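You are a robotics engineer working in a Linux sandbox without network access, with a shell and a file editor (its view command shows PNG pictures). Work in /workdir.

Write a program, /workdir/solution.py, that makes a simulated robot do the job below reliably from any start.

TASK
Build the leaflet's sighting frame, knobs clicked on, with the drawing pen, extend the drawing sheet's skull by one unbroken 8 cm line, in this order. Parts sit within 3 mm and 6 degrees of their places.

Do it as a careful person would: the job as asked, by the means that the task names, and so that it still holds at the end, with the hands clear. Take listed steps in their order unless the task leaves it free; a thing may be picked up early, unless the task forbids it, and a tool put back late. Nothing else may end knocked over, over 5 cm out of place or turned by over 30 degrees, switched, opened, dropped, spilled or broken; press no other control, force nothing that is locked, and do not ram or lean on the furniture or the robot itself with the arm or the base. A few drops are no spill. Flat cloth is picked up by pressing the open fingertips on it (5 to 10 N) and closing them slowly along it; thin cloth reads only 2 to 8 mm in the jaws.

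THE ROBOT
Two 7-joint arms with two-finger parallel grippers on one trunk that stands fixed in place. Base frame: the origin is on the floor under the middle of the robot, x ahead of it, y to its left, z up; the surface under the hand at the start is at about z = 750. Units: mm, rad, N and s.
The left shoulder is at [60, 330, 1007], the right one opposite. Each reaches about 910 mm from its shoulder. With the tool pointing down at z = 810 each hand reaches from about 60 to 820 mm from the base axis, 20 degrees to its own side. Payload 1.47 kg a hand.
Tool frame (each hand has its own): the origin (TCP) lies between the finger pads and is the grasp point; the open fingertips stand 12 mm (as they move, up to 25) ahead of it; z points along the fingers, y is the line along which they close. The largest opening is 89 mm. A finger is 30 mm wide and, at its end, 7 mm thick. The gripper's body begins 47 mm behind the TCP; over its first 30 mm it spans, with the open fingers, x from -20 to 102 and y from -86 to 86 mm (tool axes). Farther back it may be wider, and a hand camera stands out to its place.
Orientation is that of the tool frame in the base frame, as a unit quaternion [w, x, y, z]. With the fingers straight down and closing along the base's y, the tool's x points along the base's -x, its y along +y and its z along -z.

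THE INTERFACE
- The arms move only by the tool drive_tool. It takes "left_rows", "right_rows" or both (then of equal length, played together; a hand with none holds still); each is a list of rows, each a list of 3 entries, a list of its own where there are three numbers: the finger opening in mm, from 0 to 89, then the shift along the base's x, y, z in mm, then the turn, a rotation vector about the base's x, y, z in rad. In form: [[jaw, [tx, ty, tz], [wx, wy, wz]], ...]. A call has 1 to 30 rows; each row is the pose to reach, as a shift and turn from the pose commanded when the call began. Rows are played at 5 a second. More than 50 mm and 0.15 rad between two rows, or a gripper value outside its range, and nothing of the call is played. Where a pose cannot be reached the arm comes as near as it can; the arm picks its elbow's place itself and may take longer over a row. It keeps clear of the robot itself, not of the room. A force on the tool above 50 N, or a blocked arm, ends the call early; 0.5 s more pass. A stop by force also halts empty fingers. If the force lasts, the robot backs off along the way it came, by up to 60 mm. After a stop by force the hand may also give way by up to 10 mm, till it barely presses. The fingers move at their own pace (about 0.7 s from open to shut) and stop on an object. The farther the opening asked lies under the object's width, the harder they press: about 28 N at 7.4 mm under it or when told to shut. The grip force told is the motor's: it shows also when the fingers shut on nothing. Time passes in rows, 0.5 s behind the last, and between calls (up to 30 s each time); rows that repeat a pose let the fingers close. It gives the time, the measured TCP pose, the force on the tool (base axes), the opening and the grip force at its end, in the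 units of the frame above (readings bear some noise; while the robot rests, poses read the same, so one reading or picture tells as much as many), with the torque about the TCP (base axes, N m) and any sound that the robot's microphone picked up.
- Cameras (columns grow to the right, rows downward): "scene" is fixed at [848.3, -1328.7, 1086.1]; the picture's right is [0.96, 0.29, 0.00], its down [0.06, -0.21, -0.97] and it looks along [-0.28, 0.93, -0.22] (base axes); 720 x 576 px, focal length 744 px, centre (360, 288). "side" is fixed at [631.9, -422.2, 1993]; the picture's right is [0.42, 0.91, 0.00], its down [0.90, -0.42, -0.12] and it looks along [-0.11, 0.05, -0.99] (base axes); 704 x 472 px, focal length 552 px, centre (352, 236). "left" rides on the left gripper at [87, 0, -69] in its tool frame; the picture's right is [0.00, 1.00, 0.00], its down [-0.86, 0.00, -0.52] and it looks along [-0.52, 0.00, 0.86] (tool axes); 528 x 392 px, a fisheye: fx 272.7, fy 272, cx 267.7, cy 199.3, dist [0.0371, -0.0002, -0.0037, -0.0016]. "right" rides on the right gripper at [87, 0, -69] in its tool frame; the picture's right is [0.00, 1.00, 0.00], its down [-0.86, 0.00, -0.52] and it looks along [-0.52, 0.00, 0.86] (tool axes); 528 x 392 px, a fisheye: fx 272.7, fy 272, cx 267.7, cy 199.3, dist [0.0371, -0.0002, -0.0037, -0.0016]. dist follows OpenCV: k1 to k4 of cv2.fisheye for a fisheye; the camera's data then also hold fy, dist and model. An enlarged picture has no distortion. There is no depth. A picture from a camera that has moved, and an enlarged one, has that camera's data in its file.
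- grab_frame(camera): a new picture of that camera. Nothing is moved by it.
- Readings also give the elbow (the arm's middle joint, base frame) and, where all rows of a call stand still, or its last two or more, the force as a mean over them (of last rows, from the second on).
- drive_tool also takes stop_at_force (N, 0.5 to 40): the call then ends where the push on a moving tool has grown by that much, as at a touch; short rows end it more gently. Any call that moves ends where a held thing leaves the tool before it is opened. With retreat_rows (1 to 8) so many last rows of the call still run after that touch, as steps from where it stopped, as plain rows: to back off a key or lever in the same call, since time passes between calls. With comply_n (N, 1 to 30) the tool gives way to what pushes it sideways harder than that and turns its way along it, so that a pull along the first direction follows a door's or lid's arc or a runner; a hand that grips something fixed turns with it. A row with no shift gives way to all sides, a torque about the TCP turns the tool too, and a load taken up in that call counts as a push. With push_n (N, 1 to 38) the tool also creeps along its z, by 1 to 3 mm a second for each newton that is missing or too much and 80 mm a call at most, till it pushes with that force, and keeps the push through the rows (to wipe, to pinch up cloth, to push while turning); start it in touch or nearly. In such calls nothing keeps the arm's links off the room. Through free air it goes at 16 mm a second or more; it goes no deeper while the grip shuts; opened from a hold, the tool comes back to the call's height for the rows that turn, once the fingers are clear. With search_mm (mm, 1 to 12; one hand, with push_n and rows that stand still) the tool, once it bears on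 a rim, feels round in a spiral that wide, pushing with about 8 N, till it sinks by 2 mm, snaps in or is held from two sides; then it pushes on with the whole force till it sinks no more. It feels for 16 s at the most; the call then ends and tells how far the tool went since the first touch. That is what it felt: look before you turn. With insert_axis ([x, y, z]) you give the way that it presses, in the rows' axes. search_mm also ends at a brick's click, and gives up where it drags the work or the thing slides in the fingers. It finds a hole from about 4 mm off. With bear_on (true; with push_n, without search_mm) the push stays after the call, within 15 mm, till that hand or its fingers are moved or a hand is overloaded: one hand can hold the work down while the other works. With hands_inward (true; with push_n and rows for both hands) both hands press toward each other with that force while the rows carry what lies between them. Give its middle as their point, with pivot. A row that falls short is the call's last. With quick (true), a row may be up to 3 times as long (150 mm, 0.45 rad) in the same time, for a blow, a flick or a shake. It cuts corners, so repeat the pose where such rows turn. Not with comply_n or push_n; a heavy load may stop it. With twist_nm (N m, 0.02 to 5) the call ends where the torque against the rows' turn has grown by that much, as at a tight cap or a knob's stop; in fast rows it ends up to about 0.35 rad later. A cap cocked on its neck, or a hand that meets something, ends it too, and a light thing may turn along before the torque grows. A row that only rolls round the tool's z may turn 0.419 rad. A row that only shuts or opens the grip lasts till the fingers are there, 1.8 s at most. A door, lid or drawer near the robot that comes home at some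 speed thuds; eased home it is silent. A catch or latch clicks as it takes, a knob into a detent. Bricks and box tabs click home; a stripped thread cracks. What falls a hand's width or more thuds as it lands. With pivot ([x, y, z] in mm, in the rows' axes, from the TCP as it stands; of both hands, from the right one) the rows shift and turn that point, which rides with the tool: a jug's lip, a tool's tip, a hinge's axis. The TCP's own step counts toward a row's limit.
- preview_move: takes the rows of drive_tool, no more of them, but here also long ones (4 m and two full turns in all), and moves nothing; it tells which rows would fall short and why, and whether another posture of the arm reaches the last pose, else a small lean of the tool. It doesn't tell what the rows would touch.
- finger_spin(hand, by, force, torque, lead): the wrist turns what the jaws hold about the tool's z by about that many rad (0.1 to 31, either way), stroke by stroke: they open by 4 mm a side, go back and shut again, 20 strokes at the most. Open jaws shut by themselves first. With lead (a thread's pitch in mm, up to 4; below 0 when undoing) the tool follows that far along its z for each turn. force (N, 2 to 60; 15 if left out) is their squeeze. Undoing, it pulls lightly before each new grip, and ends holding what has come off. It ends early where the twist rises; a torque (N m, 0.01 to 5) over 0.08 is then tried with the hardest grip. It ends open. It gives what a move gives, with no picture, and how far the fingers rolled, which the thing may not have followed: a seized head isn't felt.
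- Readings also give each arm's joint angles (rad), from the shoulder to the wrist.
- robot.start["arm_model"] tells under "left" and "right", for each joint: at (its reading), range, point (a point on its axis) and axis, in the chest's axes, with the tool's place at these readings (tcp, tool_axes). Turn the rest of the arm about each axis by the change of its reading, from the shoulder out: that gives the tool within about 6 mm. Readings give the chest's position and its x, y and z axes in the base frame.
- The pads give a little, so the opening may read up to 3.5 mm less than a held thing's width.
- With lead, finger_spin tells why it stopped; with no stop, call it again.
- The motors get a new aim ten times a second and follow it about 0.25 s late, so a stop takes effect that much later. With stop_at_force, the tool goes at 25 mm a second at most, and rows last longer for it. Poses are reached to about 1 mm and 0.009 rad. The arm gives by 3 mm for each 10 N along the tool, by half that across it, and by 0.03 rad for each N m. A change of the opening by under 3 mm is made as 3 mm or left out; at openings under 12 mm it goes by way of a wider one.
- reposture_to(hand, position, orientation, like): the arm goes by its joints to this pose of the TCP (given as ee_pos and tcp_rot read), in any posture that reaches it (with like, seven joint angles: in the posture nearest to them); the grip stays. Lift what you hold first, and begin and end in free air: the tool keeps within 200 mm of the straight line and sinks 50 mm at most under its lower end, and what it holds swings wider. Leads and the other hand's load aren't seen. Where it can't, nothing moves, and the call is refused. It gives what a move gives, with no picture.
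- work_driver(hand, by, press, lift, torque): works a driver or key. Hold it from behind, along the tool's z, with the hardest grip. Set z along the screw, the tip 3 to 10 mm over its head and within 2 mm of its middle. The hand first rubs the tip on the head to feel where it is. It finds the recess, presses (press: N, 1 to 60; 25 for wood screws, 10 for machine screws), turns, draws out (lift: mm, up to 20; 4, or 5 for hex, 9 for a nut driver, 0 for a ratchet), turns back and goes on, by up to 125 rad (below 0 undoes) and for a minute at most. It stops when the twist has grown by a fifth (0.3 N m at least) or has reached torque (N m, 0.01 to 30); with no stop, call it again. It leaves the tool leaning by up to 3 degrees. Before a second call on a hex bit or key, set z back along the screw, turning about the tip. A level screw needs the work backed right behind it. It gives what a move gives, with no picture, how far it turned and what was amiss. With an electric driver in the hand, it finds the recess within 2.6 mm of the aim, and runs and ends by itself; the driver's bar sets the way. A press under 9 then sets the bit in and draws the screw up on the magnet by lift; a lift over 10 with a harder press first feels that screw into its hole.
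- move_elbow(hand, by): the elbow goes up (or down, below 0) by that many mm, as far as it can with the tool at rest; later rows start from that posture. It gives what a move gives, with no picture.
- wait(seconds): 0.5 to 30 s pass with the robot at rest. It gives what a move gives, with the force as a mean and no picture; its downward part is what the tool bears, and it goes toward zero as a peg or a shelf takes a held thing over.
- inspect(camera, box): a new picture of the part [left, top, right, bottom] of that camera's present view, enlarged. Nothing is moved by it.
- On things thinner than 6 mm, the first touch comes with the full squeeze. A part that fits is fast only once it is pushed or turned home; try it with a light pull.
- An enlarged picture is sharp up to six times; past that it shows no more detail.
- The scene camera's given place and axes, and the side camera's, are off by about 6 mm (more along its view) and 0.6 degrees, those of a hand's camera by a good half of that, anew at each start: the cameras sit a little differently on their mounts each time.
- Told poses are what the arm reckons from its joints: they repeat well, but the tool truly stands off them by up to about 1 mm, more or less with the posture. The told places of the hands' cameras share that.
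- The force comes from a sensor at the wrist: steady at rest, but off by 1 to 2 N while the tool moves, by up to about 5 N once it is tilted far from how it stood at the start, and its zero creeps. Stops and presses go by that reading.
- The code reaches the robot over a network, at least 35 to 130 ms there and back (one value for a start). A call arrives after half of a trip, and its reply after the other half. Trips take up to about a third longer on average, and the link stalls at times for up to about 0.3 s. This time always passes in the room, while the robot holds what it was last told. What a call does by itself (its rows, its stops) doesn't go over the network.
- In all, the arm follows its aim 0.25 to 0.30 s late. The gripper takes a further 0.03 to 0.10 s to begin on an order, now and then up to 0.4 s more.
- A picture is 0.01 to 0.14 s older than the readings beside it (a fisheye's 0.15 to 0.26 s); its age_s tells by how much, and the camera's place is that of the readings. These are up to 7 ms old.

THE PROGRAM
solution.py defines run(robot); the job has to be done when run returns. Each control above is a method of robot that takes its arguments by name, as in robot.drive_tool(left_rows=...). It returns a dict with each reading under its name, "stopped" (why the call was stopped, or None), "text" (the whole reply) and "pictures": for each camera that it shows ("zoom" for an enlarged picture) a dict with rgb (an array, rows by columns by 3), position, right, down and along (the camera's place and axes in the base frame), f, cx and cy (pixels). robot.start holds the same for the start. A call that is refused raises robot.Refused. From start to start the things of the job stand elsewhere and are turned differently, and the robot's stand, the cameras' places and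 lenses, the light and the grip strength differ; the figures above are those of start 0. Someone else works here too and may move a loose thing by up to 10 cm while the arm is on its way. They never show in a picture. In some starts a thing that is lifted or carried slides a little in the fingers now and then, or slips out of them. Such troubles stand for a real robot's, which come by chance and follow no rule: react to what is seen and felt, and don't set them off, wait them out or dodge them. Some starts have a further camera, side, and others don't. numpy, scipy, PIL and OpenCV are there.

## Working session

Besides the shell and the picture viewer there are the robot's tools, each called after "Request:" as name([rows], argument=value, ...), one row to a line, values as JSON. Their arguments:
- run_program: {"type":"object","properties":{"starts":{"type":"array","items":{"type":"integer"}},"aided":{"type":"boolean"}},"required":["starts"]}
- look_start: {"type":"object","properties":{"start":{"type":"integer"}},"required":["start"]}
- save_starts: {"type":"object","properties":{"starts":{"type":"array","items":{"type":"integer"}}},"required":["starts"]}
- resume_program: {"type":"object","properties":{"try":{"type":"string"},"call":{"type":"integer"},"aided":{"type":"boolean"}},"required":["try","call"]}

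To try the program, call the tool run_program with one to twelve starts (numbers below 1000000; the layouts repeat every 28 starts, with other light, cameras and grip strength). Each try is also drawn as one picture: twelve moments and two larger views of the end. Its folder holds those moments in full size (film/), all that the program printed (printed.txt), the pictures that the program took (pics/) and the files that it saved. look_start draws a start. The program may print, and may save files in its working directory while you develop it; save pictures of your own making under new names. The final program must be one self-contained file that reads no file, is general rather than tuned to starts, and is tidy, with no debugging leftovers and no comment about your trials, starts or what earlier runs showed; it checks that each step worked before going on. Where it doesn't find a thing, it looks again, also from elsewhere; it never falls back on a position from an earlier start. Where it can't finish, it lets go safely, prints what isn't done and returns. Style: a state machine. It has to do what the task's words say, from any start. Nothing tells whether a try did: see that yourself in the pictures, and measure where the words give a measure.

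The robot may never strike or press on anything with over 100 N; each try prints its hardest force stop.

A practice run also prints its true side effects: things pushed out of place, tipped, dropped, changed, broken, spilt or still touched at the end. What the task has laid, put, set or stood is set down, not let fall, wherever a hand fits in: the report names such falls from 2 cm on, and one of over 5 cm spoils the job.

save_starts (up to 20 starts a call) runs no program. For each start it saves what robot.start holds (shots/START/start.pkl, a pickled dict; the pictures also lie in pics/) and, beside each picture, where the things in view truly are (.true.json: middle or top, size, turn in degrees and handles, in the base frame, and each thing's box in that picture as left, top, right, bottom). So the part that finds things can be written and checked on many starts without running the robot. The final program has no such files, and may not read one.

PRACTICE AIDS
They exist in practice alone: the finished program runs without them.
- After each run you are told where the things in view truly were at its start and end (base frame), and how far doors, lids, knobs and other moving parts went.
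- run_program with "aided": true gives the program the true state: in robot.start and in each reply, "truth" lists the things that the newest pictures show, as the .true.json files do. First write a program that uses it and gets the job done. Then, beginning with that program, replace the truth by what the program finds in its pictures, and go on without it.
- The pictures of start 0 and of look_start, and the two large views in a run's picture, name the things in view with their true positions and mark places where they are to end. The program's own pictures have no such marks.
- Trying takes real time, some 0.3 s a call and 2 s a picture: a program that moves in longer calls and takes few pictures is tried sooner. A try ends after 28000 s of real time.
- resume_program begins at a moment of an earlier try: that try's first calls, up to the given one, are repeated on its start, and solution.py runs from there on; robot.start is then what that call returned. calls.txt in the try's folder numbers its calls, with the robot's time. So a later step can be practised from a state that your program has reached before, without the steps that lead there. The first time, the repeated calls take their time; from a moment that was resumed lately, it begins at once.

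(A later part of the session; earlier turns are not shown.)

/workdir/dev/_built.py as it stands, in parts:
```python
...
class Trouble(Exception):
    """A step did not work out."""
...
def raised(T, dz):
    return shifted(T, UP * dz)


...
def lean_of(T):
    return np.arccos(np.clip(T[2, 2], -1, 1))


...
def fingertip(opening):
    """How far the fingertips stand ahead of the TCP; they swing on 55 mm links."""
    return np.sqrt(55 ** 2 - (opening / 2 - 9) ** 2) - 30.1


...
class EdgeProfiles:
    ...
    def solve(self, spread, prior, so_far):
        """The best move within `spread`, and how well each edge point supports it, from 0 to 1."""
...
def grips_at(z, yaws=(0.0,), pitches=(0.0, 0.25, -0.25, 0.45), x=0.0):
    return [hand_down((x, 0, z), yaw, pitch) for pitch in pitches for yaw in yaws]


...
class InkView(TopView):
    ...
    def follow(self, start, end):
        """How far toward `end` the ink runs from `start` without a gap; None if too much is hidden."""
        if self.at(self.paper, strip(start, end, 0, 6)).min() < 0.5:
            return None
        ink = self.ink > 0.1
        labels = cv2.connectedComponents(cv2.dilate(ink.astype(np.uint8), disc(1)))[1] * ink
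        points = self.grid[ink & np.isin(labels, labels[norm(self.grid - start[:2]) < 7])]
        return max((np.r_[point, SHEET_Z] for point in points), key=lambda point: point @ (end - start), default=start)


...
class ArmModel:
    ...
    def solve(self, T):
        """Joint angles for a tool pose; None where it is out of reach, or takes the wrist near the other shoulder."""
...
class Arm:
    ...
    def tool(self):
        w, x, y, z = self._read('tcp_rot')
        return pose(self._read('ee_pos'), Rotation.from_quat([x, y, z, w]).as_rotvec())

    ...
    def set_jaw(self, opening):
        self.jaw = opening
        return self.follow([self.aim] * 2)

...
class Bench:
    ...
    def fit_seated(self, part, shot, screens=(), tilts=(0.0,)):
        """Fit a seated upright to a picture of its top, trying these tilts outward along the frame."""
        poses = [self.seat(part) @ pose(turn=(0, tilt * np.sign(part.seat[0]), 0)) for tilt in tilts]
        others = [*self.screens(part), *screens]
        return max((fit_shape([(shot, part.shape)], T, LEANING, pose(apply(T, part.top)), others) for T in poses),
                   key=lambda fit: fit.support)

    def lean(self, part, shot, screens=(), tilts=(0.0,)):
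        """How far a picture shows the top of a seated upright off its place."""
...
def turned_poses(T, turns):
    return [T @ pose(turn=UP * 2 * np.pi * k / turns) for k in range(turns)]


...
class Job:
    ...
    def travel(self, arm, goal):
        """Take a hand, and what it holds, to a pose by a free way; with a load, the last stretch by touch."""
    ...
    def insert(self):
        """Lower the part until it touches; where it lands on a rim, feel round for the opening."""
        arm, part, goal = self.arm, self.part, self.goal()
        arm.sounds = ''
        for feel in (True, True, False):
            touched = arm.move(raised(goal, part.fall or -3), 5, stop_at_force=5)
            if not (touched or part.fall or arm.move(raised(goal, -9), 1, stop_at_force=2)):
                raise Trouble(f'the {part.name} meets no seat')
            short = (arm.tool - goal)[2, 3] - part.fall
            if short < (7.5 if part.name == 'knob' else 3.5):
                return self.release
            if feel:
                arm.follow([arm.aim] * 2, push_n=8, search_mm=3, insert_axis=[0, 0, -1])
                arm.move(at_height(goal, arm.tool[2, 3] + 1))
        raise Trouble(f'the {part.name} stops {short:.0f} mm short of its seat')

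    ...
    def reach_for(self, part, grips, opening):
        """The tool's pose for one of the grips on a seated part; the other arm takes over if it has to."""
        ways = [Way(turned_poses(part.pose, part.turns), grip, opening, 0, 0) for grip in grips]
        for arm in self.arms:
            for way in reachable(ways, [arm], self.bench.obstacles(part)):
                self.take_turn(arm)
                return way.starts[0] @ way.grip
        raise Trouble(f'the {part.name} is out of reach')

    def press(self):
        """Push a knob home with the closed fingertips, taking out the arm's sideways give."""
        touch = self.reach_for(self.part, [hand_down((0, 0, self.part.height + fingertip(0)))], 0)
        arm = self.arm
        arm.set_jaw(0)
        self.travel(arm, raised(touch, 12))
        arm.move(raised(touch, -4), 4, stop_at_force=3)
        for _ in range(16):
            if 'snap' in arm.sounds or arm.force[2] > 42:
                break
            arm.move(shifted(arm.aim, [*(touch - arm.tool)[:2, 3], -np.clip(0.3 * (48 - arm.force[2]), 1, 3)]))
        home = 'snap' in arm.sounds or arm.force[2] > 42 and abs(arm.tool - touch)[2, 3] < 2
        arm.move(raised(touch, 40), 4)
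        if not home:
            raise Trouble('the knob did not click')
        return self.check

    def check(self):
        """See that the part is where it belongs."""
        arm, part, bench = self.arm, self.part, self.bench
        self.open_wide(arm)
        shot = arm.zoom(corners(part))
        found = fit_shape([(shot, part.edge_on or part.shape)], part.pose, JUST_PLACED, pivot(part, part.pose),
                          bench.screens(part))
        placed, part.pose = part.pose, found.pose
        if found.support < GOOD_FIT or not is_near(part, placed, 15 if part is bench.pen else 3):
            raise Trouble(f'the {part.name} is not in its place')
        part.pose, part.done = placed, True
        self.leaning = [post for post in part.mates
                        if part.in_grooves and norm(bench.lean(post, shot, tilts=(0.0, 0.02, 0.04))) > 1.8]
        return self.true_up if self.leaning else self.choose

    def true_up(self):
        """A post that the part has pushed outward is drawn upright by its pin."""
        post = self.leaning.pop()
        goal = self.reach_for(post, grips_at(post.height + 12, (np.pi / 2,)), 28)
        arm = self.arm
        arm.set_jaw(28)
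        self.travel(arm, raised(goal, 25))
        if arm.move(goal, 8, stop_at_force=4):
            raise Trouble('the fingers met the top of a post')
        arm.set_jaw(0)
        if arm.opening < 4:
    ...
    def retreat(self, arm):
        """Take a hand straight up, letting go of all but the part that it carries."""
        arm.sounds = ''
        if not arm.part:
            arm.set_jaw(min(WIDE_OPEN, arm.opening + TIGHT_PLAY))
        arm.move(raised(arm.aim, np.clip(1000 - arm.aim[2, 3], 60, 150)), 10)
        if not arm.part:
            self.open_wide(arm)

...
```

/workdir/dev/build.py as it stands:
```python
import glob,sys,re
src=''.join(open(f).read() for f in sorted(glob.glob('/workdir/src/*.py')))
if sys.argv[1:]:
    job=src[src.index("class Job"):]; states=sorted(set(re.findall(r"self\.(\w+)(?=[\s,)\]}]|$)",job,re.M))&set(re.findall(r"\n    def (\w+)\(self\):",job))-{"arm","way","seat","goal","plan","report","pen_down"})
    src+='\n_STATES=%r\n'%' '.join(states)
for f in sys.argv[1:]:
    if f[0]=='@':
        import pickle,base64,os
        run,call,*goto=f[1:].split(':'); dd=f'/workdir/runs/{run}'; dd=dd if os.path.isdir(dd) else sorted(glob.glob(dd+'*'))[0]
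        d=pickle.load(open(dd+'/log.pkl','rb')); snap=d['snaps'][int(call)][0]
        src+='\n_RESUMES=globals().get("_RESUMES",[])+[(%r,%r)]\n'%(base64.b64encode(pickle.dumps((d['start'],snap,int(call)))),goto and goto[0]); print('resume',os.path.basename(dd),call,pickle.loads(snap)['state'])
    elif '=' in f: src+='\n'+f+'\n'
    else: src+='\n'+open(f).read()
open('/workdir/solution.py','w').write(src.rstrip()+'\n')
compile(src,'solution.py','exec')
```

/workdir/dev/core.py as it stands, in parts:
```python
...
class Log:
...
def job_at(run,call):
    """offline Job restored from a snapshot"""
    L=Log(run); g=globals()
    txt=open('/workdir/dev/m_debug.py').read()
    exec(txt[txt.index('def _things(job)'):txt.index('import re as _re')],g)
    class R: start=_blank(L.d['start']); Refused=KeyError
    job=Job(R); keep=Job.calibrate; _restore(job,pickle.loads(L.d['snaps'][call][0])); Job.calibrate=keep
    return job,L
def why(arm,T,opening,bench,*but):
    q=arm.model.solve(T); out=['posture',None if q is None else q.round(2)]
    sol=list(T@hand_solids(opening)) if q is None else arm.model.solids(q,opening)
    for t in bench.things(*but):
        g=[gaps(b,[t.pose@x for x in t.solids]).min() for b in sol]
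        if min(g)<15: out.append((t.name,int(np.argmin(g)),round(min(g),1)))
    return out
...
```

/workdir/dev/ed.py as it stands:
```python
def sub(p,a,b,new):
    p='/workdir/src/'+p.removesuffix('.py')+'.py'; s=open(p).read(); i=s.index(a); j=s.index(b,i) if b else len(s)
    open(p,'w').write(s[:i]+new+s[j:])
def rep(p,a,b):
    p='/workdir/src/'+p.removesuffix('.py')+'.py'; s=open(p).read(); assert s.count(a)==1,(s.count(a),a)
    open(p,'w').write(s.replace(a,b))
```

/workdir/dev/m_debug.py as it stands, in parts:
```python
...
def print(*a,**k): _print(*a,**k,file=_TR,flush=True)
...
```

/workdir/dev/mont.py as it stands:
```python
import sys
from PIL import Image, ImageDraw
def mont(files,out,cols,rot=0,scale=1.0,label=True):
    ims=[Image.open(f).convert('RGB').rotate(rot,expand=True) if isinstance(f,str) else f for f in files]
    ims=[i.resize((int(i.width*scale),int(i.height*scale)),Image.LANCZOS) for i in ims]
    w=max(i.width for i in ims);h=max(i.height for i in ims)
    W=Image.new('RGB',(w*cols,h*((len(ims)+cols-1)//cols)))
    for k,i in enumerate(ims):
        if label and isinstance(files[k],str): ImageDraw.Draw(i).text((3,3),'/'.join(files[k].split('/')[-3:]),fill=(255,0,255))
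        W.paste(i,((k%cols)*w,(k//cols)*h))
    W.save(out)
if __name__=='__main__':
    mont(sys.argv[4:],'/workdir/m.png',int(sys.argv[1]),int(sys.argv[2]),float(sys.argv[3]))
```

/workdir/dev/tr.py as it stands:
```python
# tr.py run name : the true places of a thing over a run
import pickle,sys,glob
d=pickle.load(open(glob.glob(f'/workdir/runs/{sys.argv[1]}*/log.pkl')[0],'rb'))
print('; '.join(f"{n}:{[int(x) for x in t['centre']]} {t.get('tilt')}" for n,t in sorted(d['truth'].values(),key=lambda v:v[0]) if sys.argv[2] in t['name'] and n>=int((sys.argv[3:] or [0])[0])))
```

View /workdir/m.png

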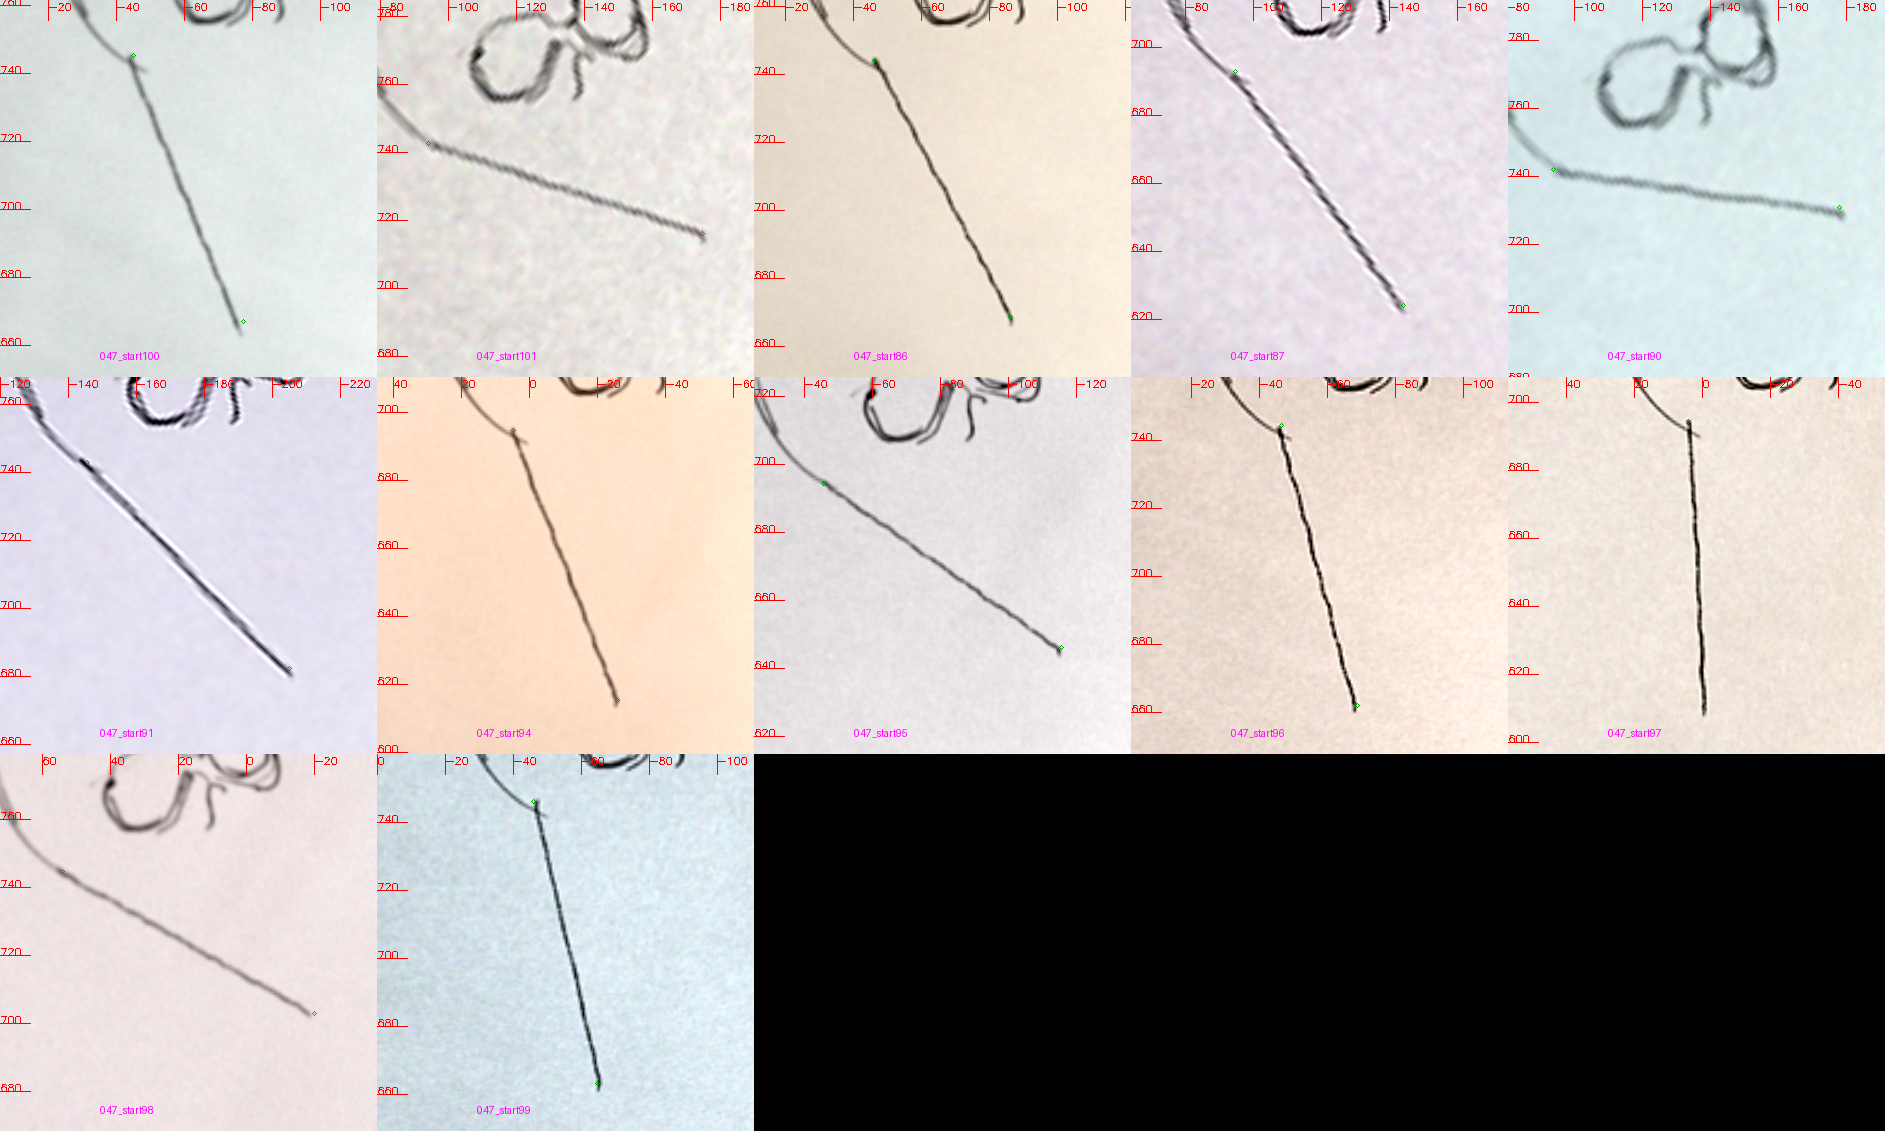

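```bash
cd /workdir; export OMP_NUM_THREADS=1 OPENBLAS_NUM_THREADS=1; for r in runs/047*; do echo -n "${r##*start}:$(grep -c snap $r/trace.txt) "; done; echo; awk '/== press knob/{f=1} /== choose knob/{f=0} f' runs/047_start87/trace.txt | tail -16 | cut -c1-170; dev/pq 047_start94 96 101 170; dev/pq 047_start98 83 89 170; python dev/tr.py 047_start98 "bottom rail" | cut -c1-200
cat > /tmp/a.py <<'E'
exec(open('/workdir/dev/core.py').read())
L=Log('047_start94'); print([pickle.loads(x)['state'] for x in L.d['snaps'][100]])
job,L=job_at('047_start94',100); b=job.bench
for post in job.leaning:
  for arm in job.arms:
    for g in grips_at(post.height+12,(np.pi/2,)):
        for T in turned_poses(post.pose,post.turns): print(arm.side,(T@g)[:3,3],(T@g)[:3,0],why(arm,T@g,28,b,post),arm.model.solve(raised(T@g,70)) is not None)
for run,c in (('047_start87',386),('047_start91',379)):
    job,L=job_at(run,c); (arm,other),part=job.arms,job.part
    print(run,arm.tool[:3,3],arm.tool[:3,1],other.tool[:3,3])
E
python /tmp/a.py; dev/pq 047_start87 376 386 170
```

```text
100:2 101:2 86:2 87:1 90:2 91:2 94:2 95:2 96:2 97:2 98:2 99:2 
  == press knob @200
    204 t303 drive r n4 j0 [0.0 0.0 -16.0] {'stop_at_force': 3} -> [320.7 -272.4 952.5] F[-0.1 -0.4 0.9] w0.0 g22 stopped in row 4 (right hand): FORCE 
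    205 t304 drive r n1 j0 [-0.2 -0.2 -3.0]  -> [321.2 -272.7 952.3] F[-0.7 -0.1 6.0] w0.0 g22  
    206 t304 drive r n1 j0 [-0.7 0.1 -3.0]  -> [321.7 -272.4 952.0] F[-0.4 -0.1 10.1] w0.0 g22  
    207 t305 drive r n1 j0 [-1.2 -0.2 -3.0]  -> [321.3 -271.9 951.9] F[-0.3 -0.8 15.0] w0.0 g22  
    208 t306 drive r n1 j0 [-0.8 -0.7 -3.0]  -> [322.0 -272.3 951.8] F[-0.6 -0.4 19.6] w0.0 g22  
    209 t307 drive r n1 j0 [-1.5 -0.3 -3.0]  -> [320.8 -272.6 950.9] F[-0.3 -0.5 23.2] w0.0 g22  {'heard': 'snap'}
    210 t310 drive r n14 j0 [4.3 1.0 52.7]  -> [320.2 -272.8 990.1] F[-0.4 -0.2 0.0] w0.0 g21  
  == check knob @210
      fit#56 knob s=0.76/1.0 d=[0.2 0.0 0.8] r=[0 1 0] at=[320.7 -272.5 906.8]
  == press knob @243
      posture differs [-0.35 -0.04 -0.27 1.75 0.48 1.30 0.89] [-0.63 -0.04 0.00 1.76 0.49 1.30 0.88]
    264 t404 drive r n4 j0 [0.0 0.0 -16.0] {'stop_at_force': 3} -> [481.4 -271.2 952.3] F[-0.4 -0.5 0.5] w0.0 g23 stopped in row 4 (right hand): FORCE 
    265 t406 drive r n10 j0 [0.2 -0.5 37.9]  -> [481.6 -271.8 990.5] F[-0.5 0.0 0.0] w0.0 g23  
  == check knob @265
      fit#61 knob s=0.70/1.0 d=[-0.2 0.1 1.6] r=[1 1 -0] at=[481.4 -271.5 907.6]
 == release bottom rail @96
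 == check bottom rail @98
 fit#31 bottom rail s=0.88/0.4 d=[-0.0 1.3 0.9] r=[1 0 1] at=[440.3 -187.5 772.9]
 fit#32 post s=0.84/0.8 d=[0.6 0.2 0.3] r=[-1 2 -2] at=[438.4 -108.7 754.3]
 fit#33 post s=0.80/0.8 d=[0.7 -2.8 0.4] r=[6 2 -2] at=[438.4 -110.7 754.4]
 fit#34 post s=0.42/0.7 d=[0.7 -1.1 0.2] r=[-0 0 -2] at=[438.6 -110.0 754.2]
 fit#35 post s=0.70/0.1 d=[0.1 0.6 0.0] r=[1 -1 -0] at=[442.9 -268.1 754.0]
 fit#36 post s=0.68/0.1 d=[0.2 0.8 0.0] r=[1 -0 -0] at=[442.9 -267.9 754.0]
 fit#37 post s=0.71/0.1 d=[0.1 0.9 0.0] r=[1 -1 -0] at=[442.9 -267.7 754.0]
 == true_up bottom rail @100
 !! TROUBLE the post is out of reach
 == recover bottom rail @100
 == grasp bottom rail @85
 88 t131 drive l n4 j28 [1.3 10.6 -38.6] {sf: 4} -> [370.3 379.5 803.9] F[-0.1 -0.4 0.1] w27.8 g0 
 !! TROUBLE the fingers missed the bottom rail
 == recover bottom rail @89
86:[364, 337, 778] 0; 87:[384, 309, 778] 0; 145:[395, 292, 778] 0; 146:[396, 291, 778] 0; 167:[380, 329, 778] 0; 168:[379, 328, 808] 0; 169:[380, 328, 1048] 0; 170:[472, 156, 1074] 9; 171:[472, 157, 1
['true_up', 'recover']
right [ 442.65 -268.82  930.  ] [-1.    -0.029 -0.   ] ['posture', array([ 0.16, -0.23,  0.  ,  2.4 , -0.  ,  0.98, -3.01]), ('leaflet', 8, np.float64(-4.2))] True
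right [ 442.65 -268.82  930.  ] [ 1.     0.029 -0.   ] ['posture', array([ 0.16, -0.23,  0.  ,  2.39, -0.  ,  0.98,  0.13]), ('leaflet', 11, np.float64(-4.2))] True
right [ 442.65 -268.82  930.  ] [-0.969 -0.028  0.247] ['posture', array([ 0.14, -0.03,  0.  ,  2.16,  0.03,  1.27, -3.04]), ('leaflet', 8, np.float64(-3.2))] True
right [ 442.65 -268.82  930.  ] [0.969 0.028 0.247] ['posture', array([ 0.17, -0.4 ,  0.  ,  2.62, -0.06,  0.67,  0.18]), ('leaflet', 11, np.float64(-5.3))] True
right [ 442.65 -268.82  930.  ] [-0.969 -0.028 -0.247] ['posture', array([ 0.17, -0.4 ,  0.  ,  2.62, -0.06,  0.67, -2.96]), ('leaflet', 8, np.float64(-5.3))] True
right [ 442.65 -268.82  930.  ] [ 0.969  0.028 -0.247] ['posture', array([ 0.14, -0.03,  0.  ,  2.16,  0.03,  1.27,  0.1 ]), ('leaflet', 11, np.float64(-3.2))] True
right [ 442.65 -268.82  930.  ] [-0.9   -0.026  0.435] ['posture', array([ 0.13,  0.13,  0.  ,  1.97,  0.04,  1.49, -3.05]), ('leaflet', 0, np.float64(6.8))] True
right [ 442.65 -268.82  930.  ] [0.9   0.026 0.435] ['posture', array([ 0.17, -0.5 ,  0.  ,  2.8 , -0.15,  0.4 ,  0.27]), ('leaflet', 11, np.float64(-6.0))] True
left [ 442.65 -268.82  930.  ] [-1.    -0.029 -0.   ] ['posture', None, ('leaflet', 8, np.float64(-4.2))] False
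left [ 442.65 -268.82  930.  ] [ 1.     0.029 -0.   ] ['posture', None, ('leaflet', 11, np.float64(-4.2))] False
left [ 442.65 -268.82  930.  ] [-0.969 -0.028  0.247] ['posture', None, ('leaflet', 8, np.float64(-3.2))] False
left [ 442.65 -268.82  930.  ] [0.969 0.028 0.247] ['posture', array([ 1.07,  0.85,  0.  ,  0.95, -0.24,  1.24,  1.16]), ('leaflet', 11, np.float64(-5.1))] True
left [ 442.65 -268.82  930.  ] [-0.969 -0.028 -0.247] ['posture', array([ 1.07,  0.85,  0.  ,  0.95, -0.24,  1.24, -1.98]), ('leaflet', 8, np.float64(-5.1))] True
left [ 442.65 -268.82  930.  ] [ 0.969  0.028 -0.247] ['posture', None, ('leaflet', 11, np.float64(-3.2))] False
left [ 442.65 -268.82  930.  ] [-0.9   -0.026  0.435] ['posture', None, ('leaflet', 0, np.float64(6.8))] False
left [ 442.65 -268.82  930.  ] [0.9   0.026 0.435] ['posture', array([ 1.12,  0.75,  0.  ,  1.15, -0.46,  1.08,  1.34]), ('leaflet', 11, np.float64(-5.8))] True
047_start87 [ 680.6  -78.9 1034.8] [-0.793 -0.61   0.002] [ 150.1  699.8 1149.8]
047_start91 [ 726.8 -129.  1039. ] [-0.707 -0.707  0.   ] [ 149.9  699.6 1149.6]
 == poise drawing pen @382
 !! TROUBLE the pen cannot be seen from the side
 == recover drawing pen @386
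```

```bash
cd /workdir; export OMP_NUM_THREADS=1 OPENBLAS_NUM_THREADS=1; for r in runs/04[456]*; do n=$(grep -c snap $r/trace.txt); [ $n != 2 ] && echo -n "${r#runs/}:$n "; done; echo; cat > /tmp/e.py <<'E'
import sys; sys.path.insert(0,'/workdir/dev')
from ed import *
rep('j_job','''        arm, part, goal = self.arm, self.part, self.goal()
        arm.sounds = \'\'
''','''        arm, part, goal = self.arm, self.part, self.goal()
''')
rep('j_job','''        arm.sounds = \'\'
        if not arm.part:
            arm.set_jaw(min''','''        if not arm.part:
            arm.set_jaw(min''')
rep('j_job','''        self.travel(arm, raised(touch, 12))
''','''        self.travel(arm, raised(touch, 12))
        arm.sounds = \'\'
''')
rep('j_job','''        """The tool's pose for one of the grips on a seated part; the other arm takes over if it has to."""''',
'''        """The tool's pose for one of the grips on a seated part, or None.  The other arm takes over if it has to."""''')
rep('j_job','''        raise Trouble(f'the {part.name} is out of reach')
''','''        return None
''')
rep('j_job','''fingertip(0)))], 0)
        arm = self.arm
''','''fingertip(0)))], 0)
        if touch is None:
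            raise Trouble('the knob is out of reach')
        arm = self.arm
''')
rep('j_job','''        return self.true_up if self.leaning else self.choose

    def true_up(self):
        """A post that the part has pushed outward is drawn upright by its pin."""
        post = self.leaning.pop()
        goal = self.reach_for(post, grips_at(post.height + 12, (np.pi / 2,)), 28)
        arm = self.arm
''','''        return self.true_up

    def true_up(self):
        """Each post that the part has pushed outward is drawn upright by its pin, where a hand fits in."""
        if not self.leaning:
            return self.choose
        post = self.leaning.pop()
        goal = self.reach_for(post, grips_at(post.height + 12, (np.pi / 2,)), 28)
        if goal is None:
            return self.true_up
        arm = self.arm
''')
rep('j_job','''        return self.true_up if self.leaning else self.choose
''','''        return self.true_up
''')
rep('g_bench','''                   key=lambda fit: fit.support)

    def lean(''','''                   key=lambda fit: fit.support - 1.2 * lean_of(fit.pose))

    def lean(''')
E
python /tmp/e.py; grep -n "sounds" src/*.py; cat dev/evlean.py | head -30; grep -h -B7 "== true_up" runs/04[4-7]*/trace.txt | grep -E "post|true_up" | cut -c1-80 | head -60
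```

```text
044_start59:1 045_start81:0 046_start87:1 046_start90:0 
src/f_arm.py:72:        self.sounds = ''
src/f_arm.py:120:        self.sounds += self.reply.get('heard') or ''
src/j_job.py:491:        arm.sounds = ''
src/j_job.py:494:            if 'snap' in arm.sounds or arm.force[2] > 42:
src/j_job.py:497:        home = 'snap' in arm.sounds or arm.force[2] > 42 and abs(arm.tool - touch)[2, 3] < 2
exec(open('/workdir/dev/core.py').read())
def lean(bench,post,shot):
    top=UP*(post.height-8); seat=bench.seat(post); out=bench.base.pose[:3,1]*np.sign(post.seat[0])
    fits=[]
    for a in (0,0.02,0.04):
        T=pose(seat[:3,3],a*out)@shifted(seat,-seat[:3,3])
        fits.append(fit_shape([(shot,post.shape)],T,(1,1,0.3,0.003,0.003,0.01),pose(apply(T,top)),bench.screens(post)))
    f=max(fits,key=lambda f:f.support)
    return (apply(f.pose,top)-apply(seat,top))@bench.base.pose[:3,:2],f.support
for d in sorted(glob.glob('/workdir/runs/042*'))+sorted(glob.glob('/workdir/runs/036*')):
    run=os.path.basename(d)
    if not os.path.exists(d+'/log.pkl'): continue
    L=Log(run); out=run[:3]+run[-2:]
    for c,sn in L.d['snaps'].items():
        s=pickle.loads(sn[0])
        if s['state']!='check' or s['job']['part'][1] not in (5,6): continue
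        job,_=job_at(run,c); i=next(i for i,r in enumerate(L.raw) if r[4]>=c and r[5].startswith('check'))
        out+=' |'+job.part.name[0]+job.arm.side[0]
        for post in job.part.mates:
            l,s=lean(job.bench,post,L.shot(i)); out+=f' {l[0]:4.1f},{l[1]:4.1f} s{s:.2f}'
    print(out,flush=True)
      fit#106 post s=0.81/0.1 d=[0.0 0.0 -0.0] r=[0 0 0] at=[450.3 -88.3 754.0]
      fit#107 post s=0.84/0.1 d=[0.1 -0.3 0.0] r=[-0 0 0] at=[450.4 -88.7 754.0]
      fit#108 post s=0.83/0.1 d=[0.1 -0.5 0.0] r=[-0 0 -0] at=[450.5 -89.0 754.0
      fit#109 post s=0.79/0.7 d=[0.3 0.3 0.5] r=[-0 0 -1] at=[482.2 -244.9 754.5
      fit#110 post s=0.75/0.8 d=[-0.3 3.3 0.5] r=[-5 -1 -1] at=[481.8 -242.8 754
      fit#111 post s=0.43/0.9 d=[0.1 1.2 0.2] r=[1 -1 -2] at=[482.2 -244.0 754.2
  == true_up bottom rail @239
      fit#32 post s=0.65/0.1 d=[0.0 -0.5 -0.0] r=[0 -0 -1] at=[323.1 -273.4 754.
      fit#33 post s=0.69/0.1 d=[0.3 -0.4 0.0] r=[-0 -0 -1] at=[323.4 -273.4 754.
      fit#34 post s=0.69/0.1 d=[0.5 -0.4 0.0] r=[-0 -0 -1] at=[323.6 -273.4 754.
      fit#35 post s=0.75/0.9 d=[-1.4 -0.3 0.5] r=[-1 -2 2] at=[481.9 -272.4 754.
      fit#36 post s=0.40/0.7 d=[0.8 -0.3 0.2] r=[-1 -1 3] at=[484.0 -272.4 754.2
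      fit#37 post s=0.36/0.8 d=[0.6 -0.3 0.2] r=[-0 -1 -1] at=[483.8 -272.3 754.
  == true_up bottom rail @99
      fit#73 post s=0.80/0.8 d=[0.1 0.4 0.4] r=[-1 1 -4] at=[370.7 -173.5 754.4]
      fit#74 post s=0.76/0.9 d=[3.0 -0.2 0.4] r=[0 6 -4] at=[372.8 -173.8 754.4]
      fit#75 post s=0.37/0.6 d=[-0.5 0.5 0.1] r=[-1 1 -1] at=[370.2 -173.4 754.1
      fit#76 post s=0.71/0.1 d=[-0.0 -0.1 0.0] r=[-0 0 0] at=[528.0 -203.1 754.0
      fit#77 post s=0.68/0.1 d=[-0.3 -0.0 0.0] r=[-0 0 0] at=[527.7 -203.0 754.0
      fit#78 post s=0.72/0.1 d=[-0.4 -0.0 0.0] r=[0 0 0] at=[527.7 -203.0 754.0]
  == true_up bottom rail @142
      fit#32 post s=0.66/0.1 d=[0.1 -0.1 -0.0] r=[0 -0 -0] at=[387.8 -68.8 754.0
      fit#33 post s=0.65/0.1 d=[0.3 -0.2 0.0] r=[0 -0 -0] at=[388.0 -68.9 754.0]
      fit#34 post s=0.68/0.1 d=[0.5 -0.2 0.0] r=[-0 -0 -0] at=[388.3 -69.1 754.0
      fit#35 post s=0.66/0.8 d=[-0.5 1.5 0.4] r=[-3 1 1] at=[534.2 -130.6 754.4]
      fit#36 post s=0.39/0.6 d=[0.9 1.0 0.3] r=[-1 1 4] at=[535.5 -130.9 754.3]
      fit#37 post s=0.41/0.9 d=[1.9 0.4 0.2] r=[1 -2 -2] at=[537.0 -131.1 754.2]
  == true_up bottom rail @107
      fit#68 post s=0.59/0.1 d=[-0.0 -0.6 -0.0] r=[-0 0 -1] at=[359.7 -249.9 754
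      fit#69 post s=0.61/0.1 d=[0.2 -0.6 0.0] r=[0 -0 -1] at=[360.0 -249.9 754.0
      fit#70 post s=0.57/0.1 d=[0.4 -0.5 0.0] r=[-0 -0 -1] at=[360.3 -249.8 754.
      fit#71 post s=0.75/0.8 d=[-0.8 -0.2 0.4] r=[0 -0 4] at=[518.4 -234.9 754.4
      fit#72 post s=0.39/0.6 d=[0.9 -0.1 0.2] r=[2 -0 -1] at=[520.1 -234.5 754.2
      fit#73 post s=0.38/0.8 d=[-0.6 -0.1 0.2] r=[-2 0 2] at=[518.4 -235.2 754.2
  == true_up bottom rail @159
      fit#67 post s=0.78/0.1 d=[0.2 -0.6 0.0] r=[-1 0 0] at=[449.3 -88.2 754.0]
      fit#68 post s=0.79/0.1 d=[0.3 -0.8 0.0] r=[-1 0 -0] at=[449.4 -88.4 754.0]
      fit#69 post s=0.82/0.1 d=[0.3 -1.0 0.0] r=[-1 0 -0] at=[449.4 -88.7 754.0]
      fit#70 post s=0.81/0.7 d=[0.1 0.0 0.5] r=[1 0 -2] at=[482.1 -244.0 754.5]
      fit#71 post s=0.79/0.8 d=[-0.6 3.0 0.5] r=[-6 -1 -2] at=[481.7 -242.1 754.
      fit#72 post s=0.41/0.6 d=[-0.3 1.7 0.3] r=[1 1 -3] at=[481.7 -242.3 754.3]
  == true_up bottom rail @135
      fit#32 post s=0.57/0.1 d=[-0.1 -0.1 0.0] r=[0 0 -0] at=[335.8 -206.5 754.0
      fit#33 post s=0.56/0.1 d=[0.2 -0.1 0.0] r=[0 -0 -0] at=[336.1 -206.4 754.0
      fit#34 post s=0.60/0.1 d=[0.4 -0.1 0.0] r=[0 -0 -0] at=[336.3 -206.4 754.0
      fit#35 post s=0.76/0.8 d=[-0.6 -0.0 0.3] r=[1 1 1] at=[492.1 -175.7 754.3]
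      fit#36 post s=0.74/0.8 d=[-3.5 -0.6 0.4] r=[1 -5 1] at=[490.1 -176.2 754.4
      fit#37 post s=0.41/0.9 d=[-0.1 0.2 0.1] r=[-3 -1 5] at=[492.9 -176.1 754.1
  == true_up bottom rail @100
      fit#32 post s=0.79/0.8 d=[0.3 -0.1 0.3] r=[-1 0 14] at=[347.1 -165.8 754.3
      fit#33 post s=0.77/0.9 d=[2.0 -2.5 0.3] r=[4 4 13] at=[348.3 -167.5 754.3]
      fit#34 post s=0.44/0.8 d=[1.3 -1.6 0.1] r=[-1 1 6] at=[348.1 -167.3 754.1]
      fit#35 post s=0.60/0.1 d=[-0.0 0.1 -0.0] r=[-0 1 0] at=[440.2 -295.5 754.0
      fit#36 post s=0.61/0.1 d=[-0.2 0.3 0.0] r=[-0 1 0] at=[440.0 -295.2 754.0]
      fit#37 post s=0.60/0.1 d=[-0.2 0.3 0.0] r=[0 1 0] at=[440.0 -295.1 754.0]
  == true_up bottom rail @105
      fit#110 post s=0.56/0.1 d=[-0.0 -0.3 0.0] r=[0 -0 0] at=[404.8 -307.2 754.
      fit#111 post s=0.57/0.1 d=[-0.3 -0.2 0.0] r=[0 0 0] at=[404.6 -307.0 754.0
      fit#112 post s=0.56/0.1 d=[-0.4 -0.2 0.0] r=[0 0 0] at=[404.4 -307.0 754.0
      fit#113 post s=0.83/0.8 d=[-0.1 0.0 0.3] r=[-0 0 -1] at=[258.0 -243.1 754.
```

```bash
cd /workdir; sed -i 's/fit.support - 1.2 \* lean_of(fit.pose)/fit.support - 2 * lean_of(fit.pose)/' src/g_bench.py; python dev/build.py; python -c "
import ast;ast.parse(open('solution.py').read())
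import solution; print('ok')"; awk 'length>120{print FILENAME": "FNR}' solution.py; wc solution.py; head -24 solution.py; python -m pyflakes solution.py 2>&1 | head -3; rm -rf __pycache__ old/src_048; cp -r src old/src_048; md5sum solution.py
```

```text
ok
  2572  15728 125866 solution.py
"""Builds the leaflet's sighting frame, then extends the skull sketch with the drawing pen.

Units are mm, rad, N and s.  A pose is a 4 x 4 matrix in the base frame unless its name or
comment says otherwise.  Everything is found with the two hand cameras: coarsely by colour and
pattern on a rectified view of the table, then finely by fitting the edges of the parts' shapes.
"""
import time
from dataclasses import dataclass, replace
from functools import cached_property
from itertools import islice, product

import cv2
import numpy as np
from scipy.linalg import eigvalsh
from scipy.ndimage import gaussian_filter1d
from scipy.spatial.transform import Rotation

UP = np.array([0.0, 0.0, 1.0])


class Trouble(Exception):
    """A step did not work out."""


python3.13: No module named pyflakes
95613351fcfeffa33c1f5fad4034ffde  solution.py
```

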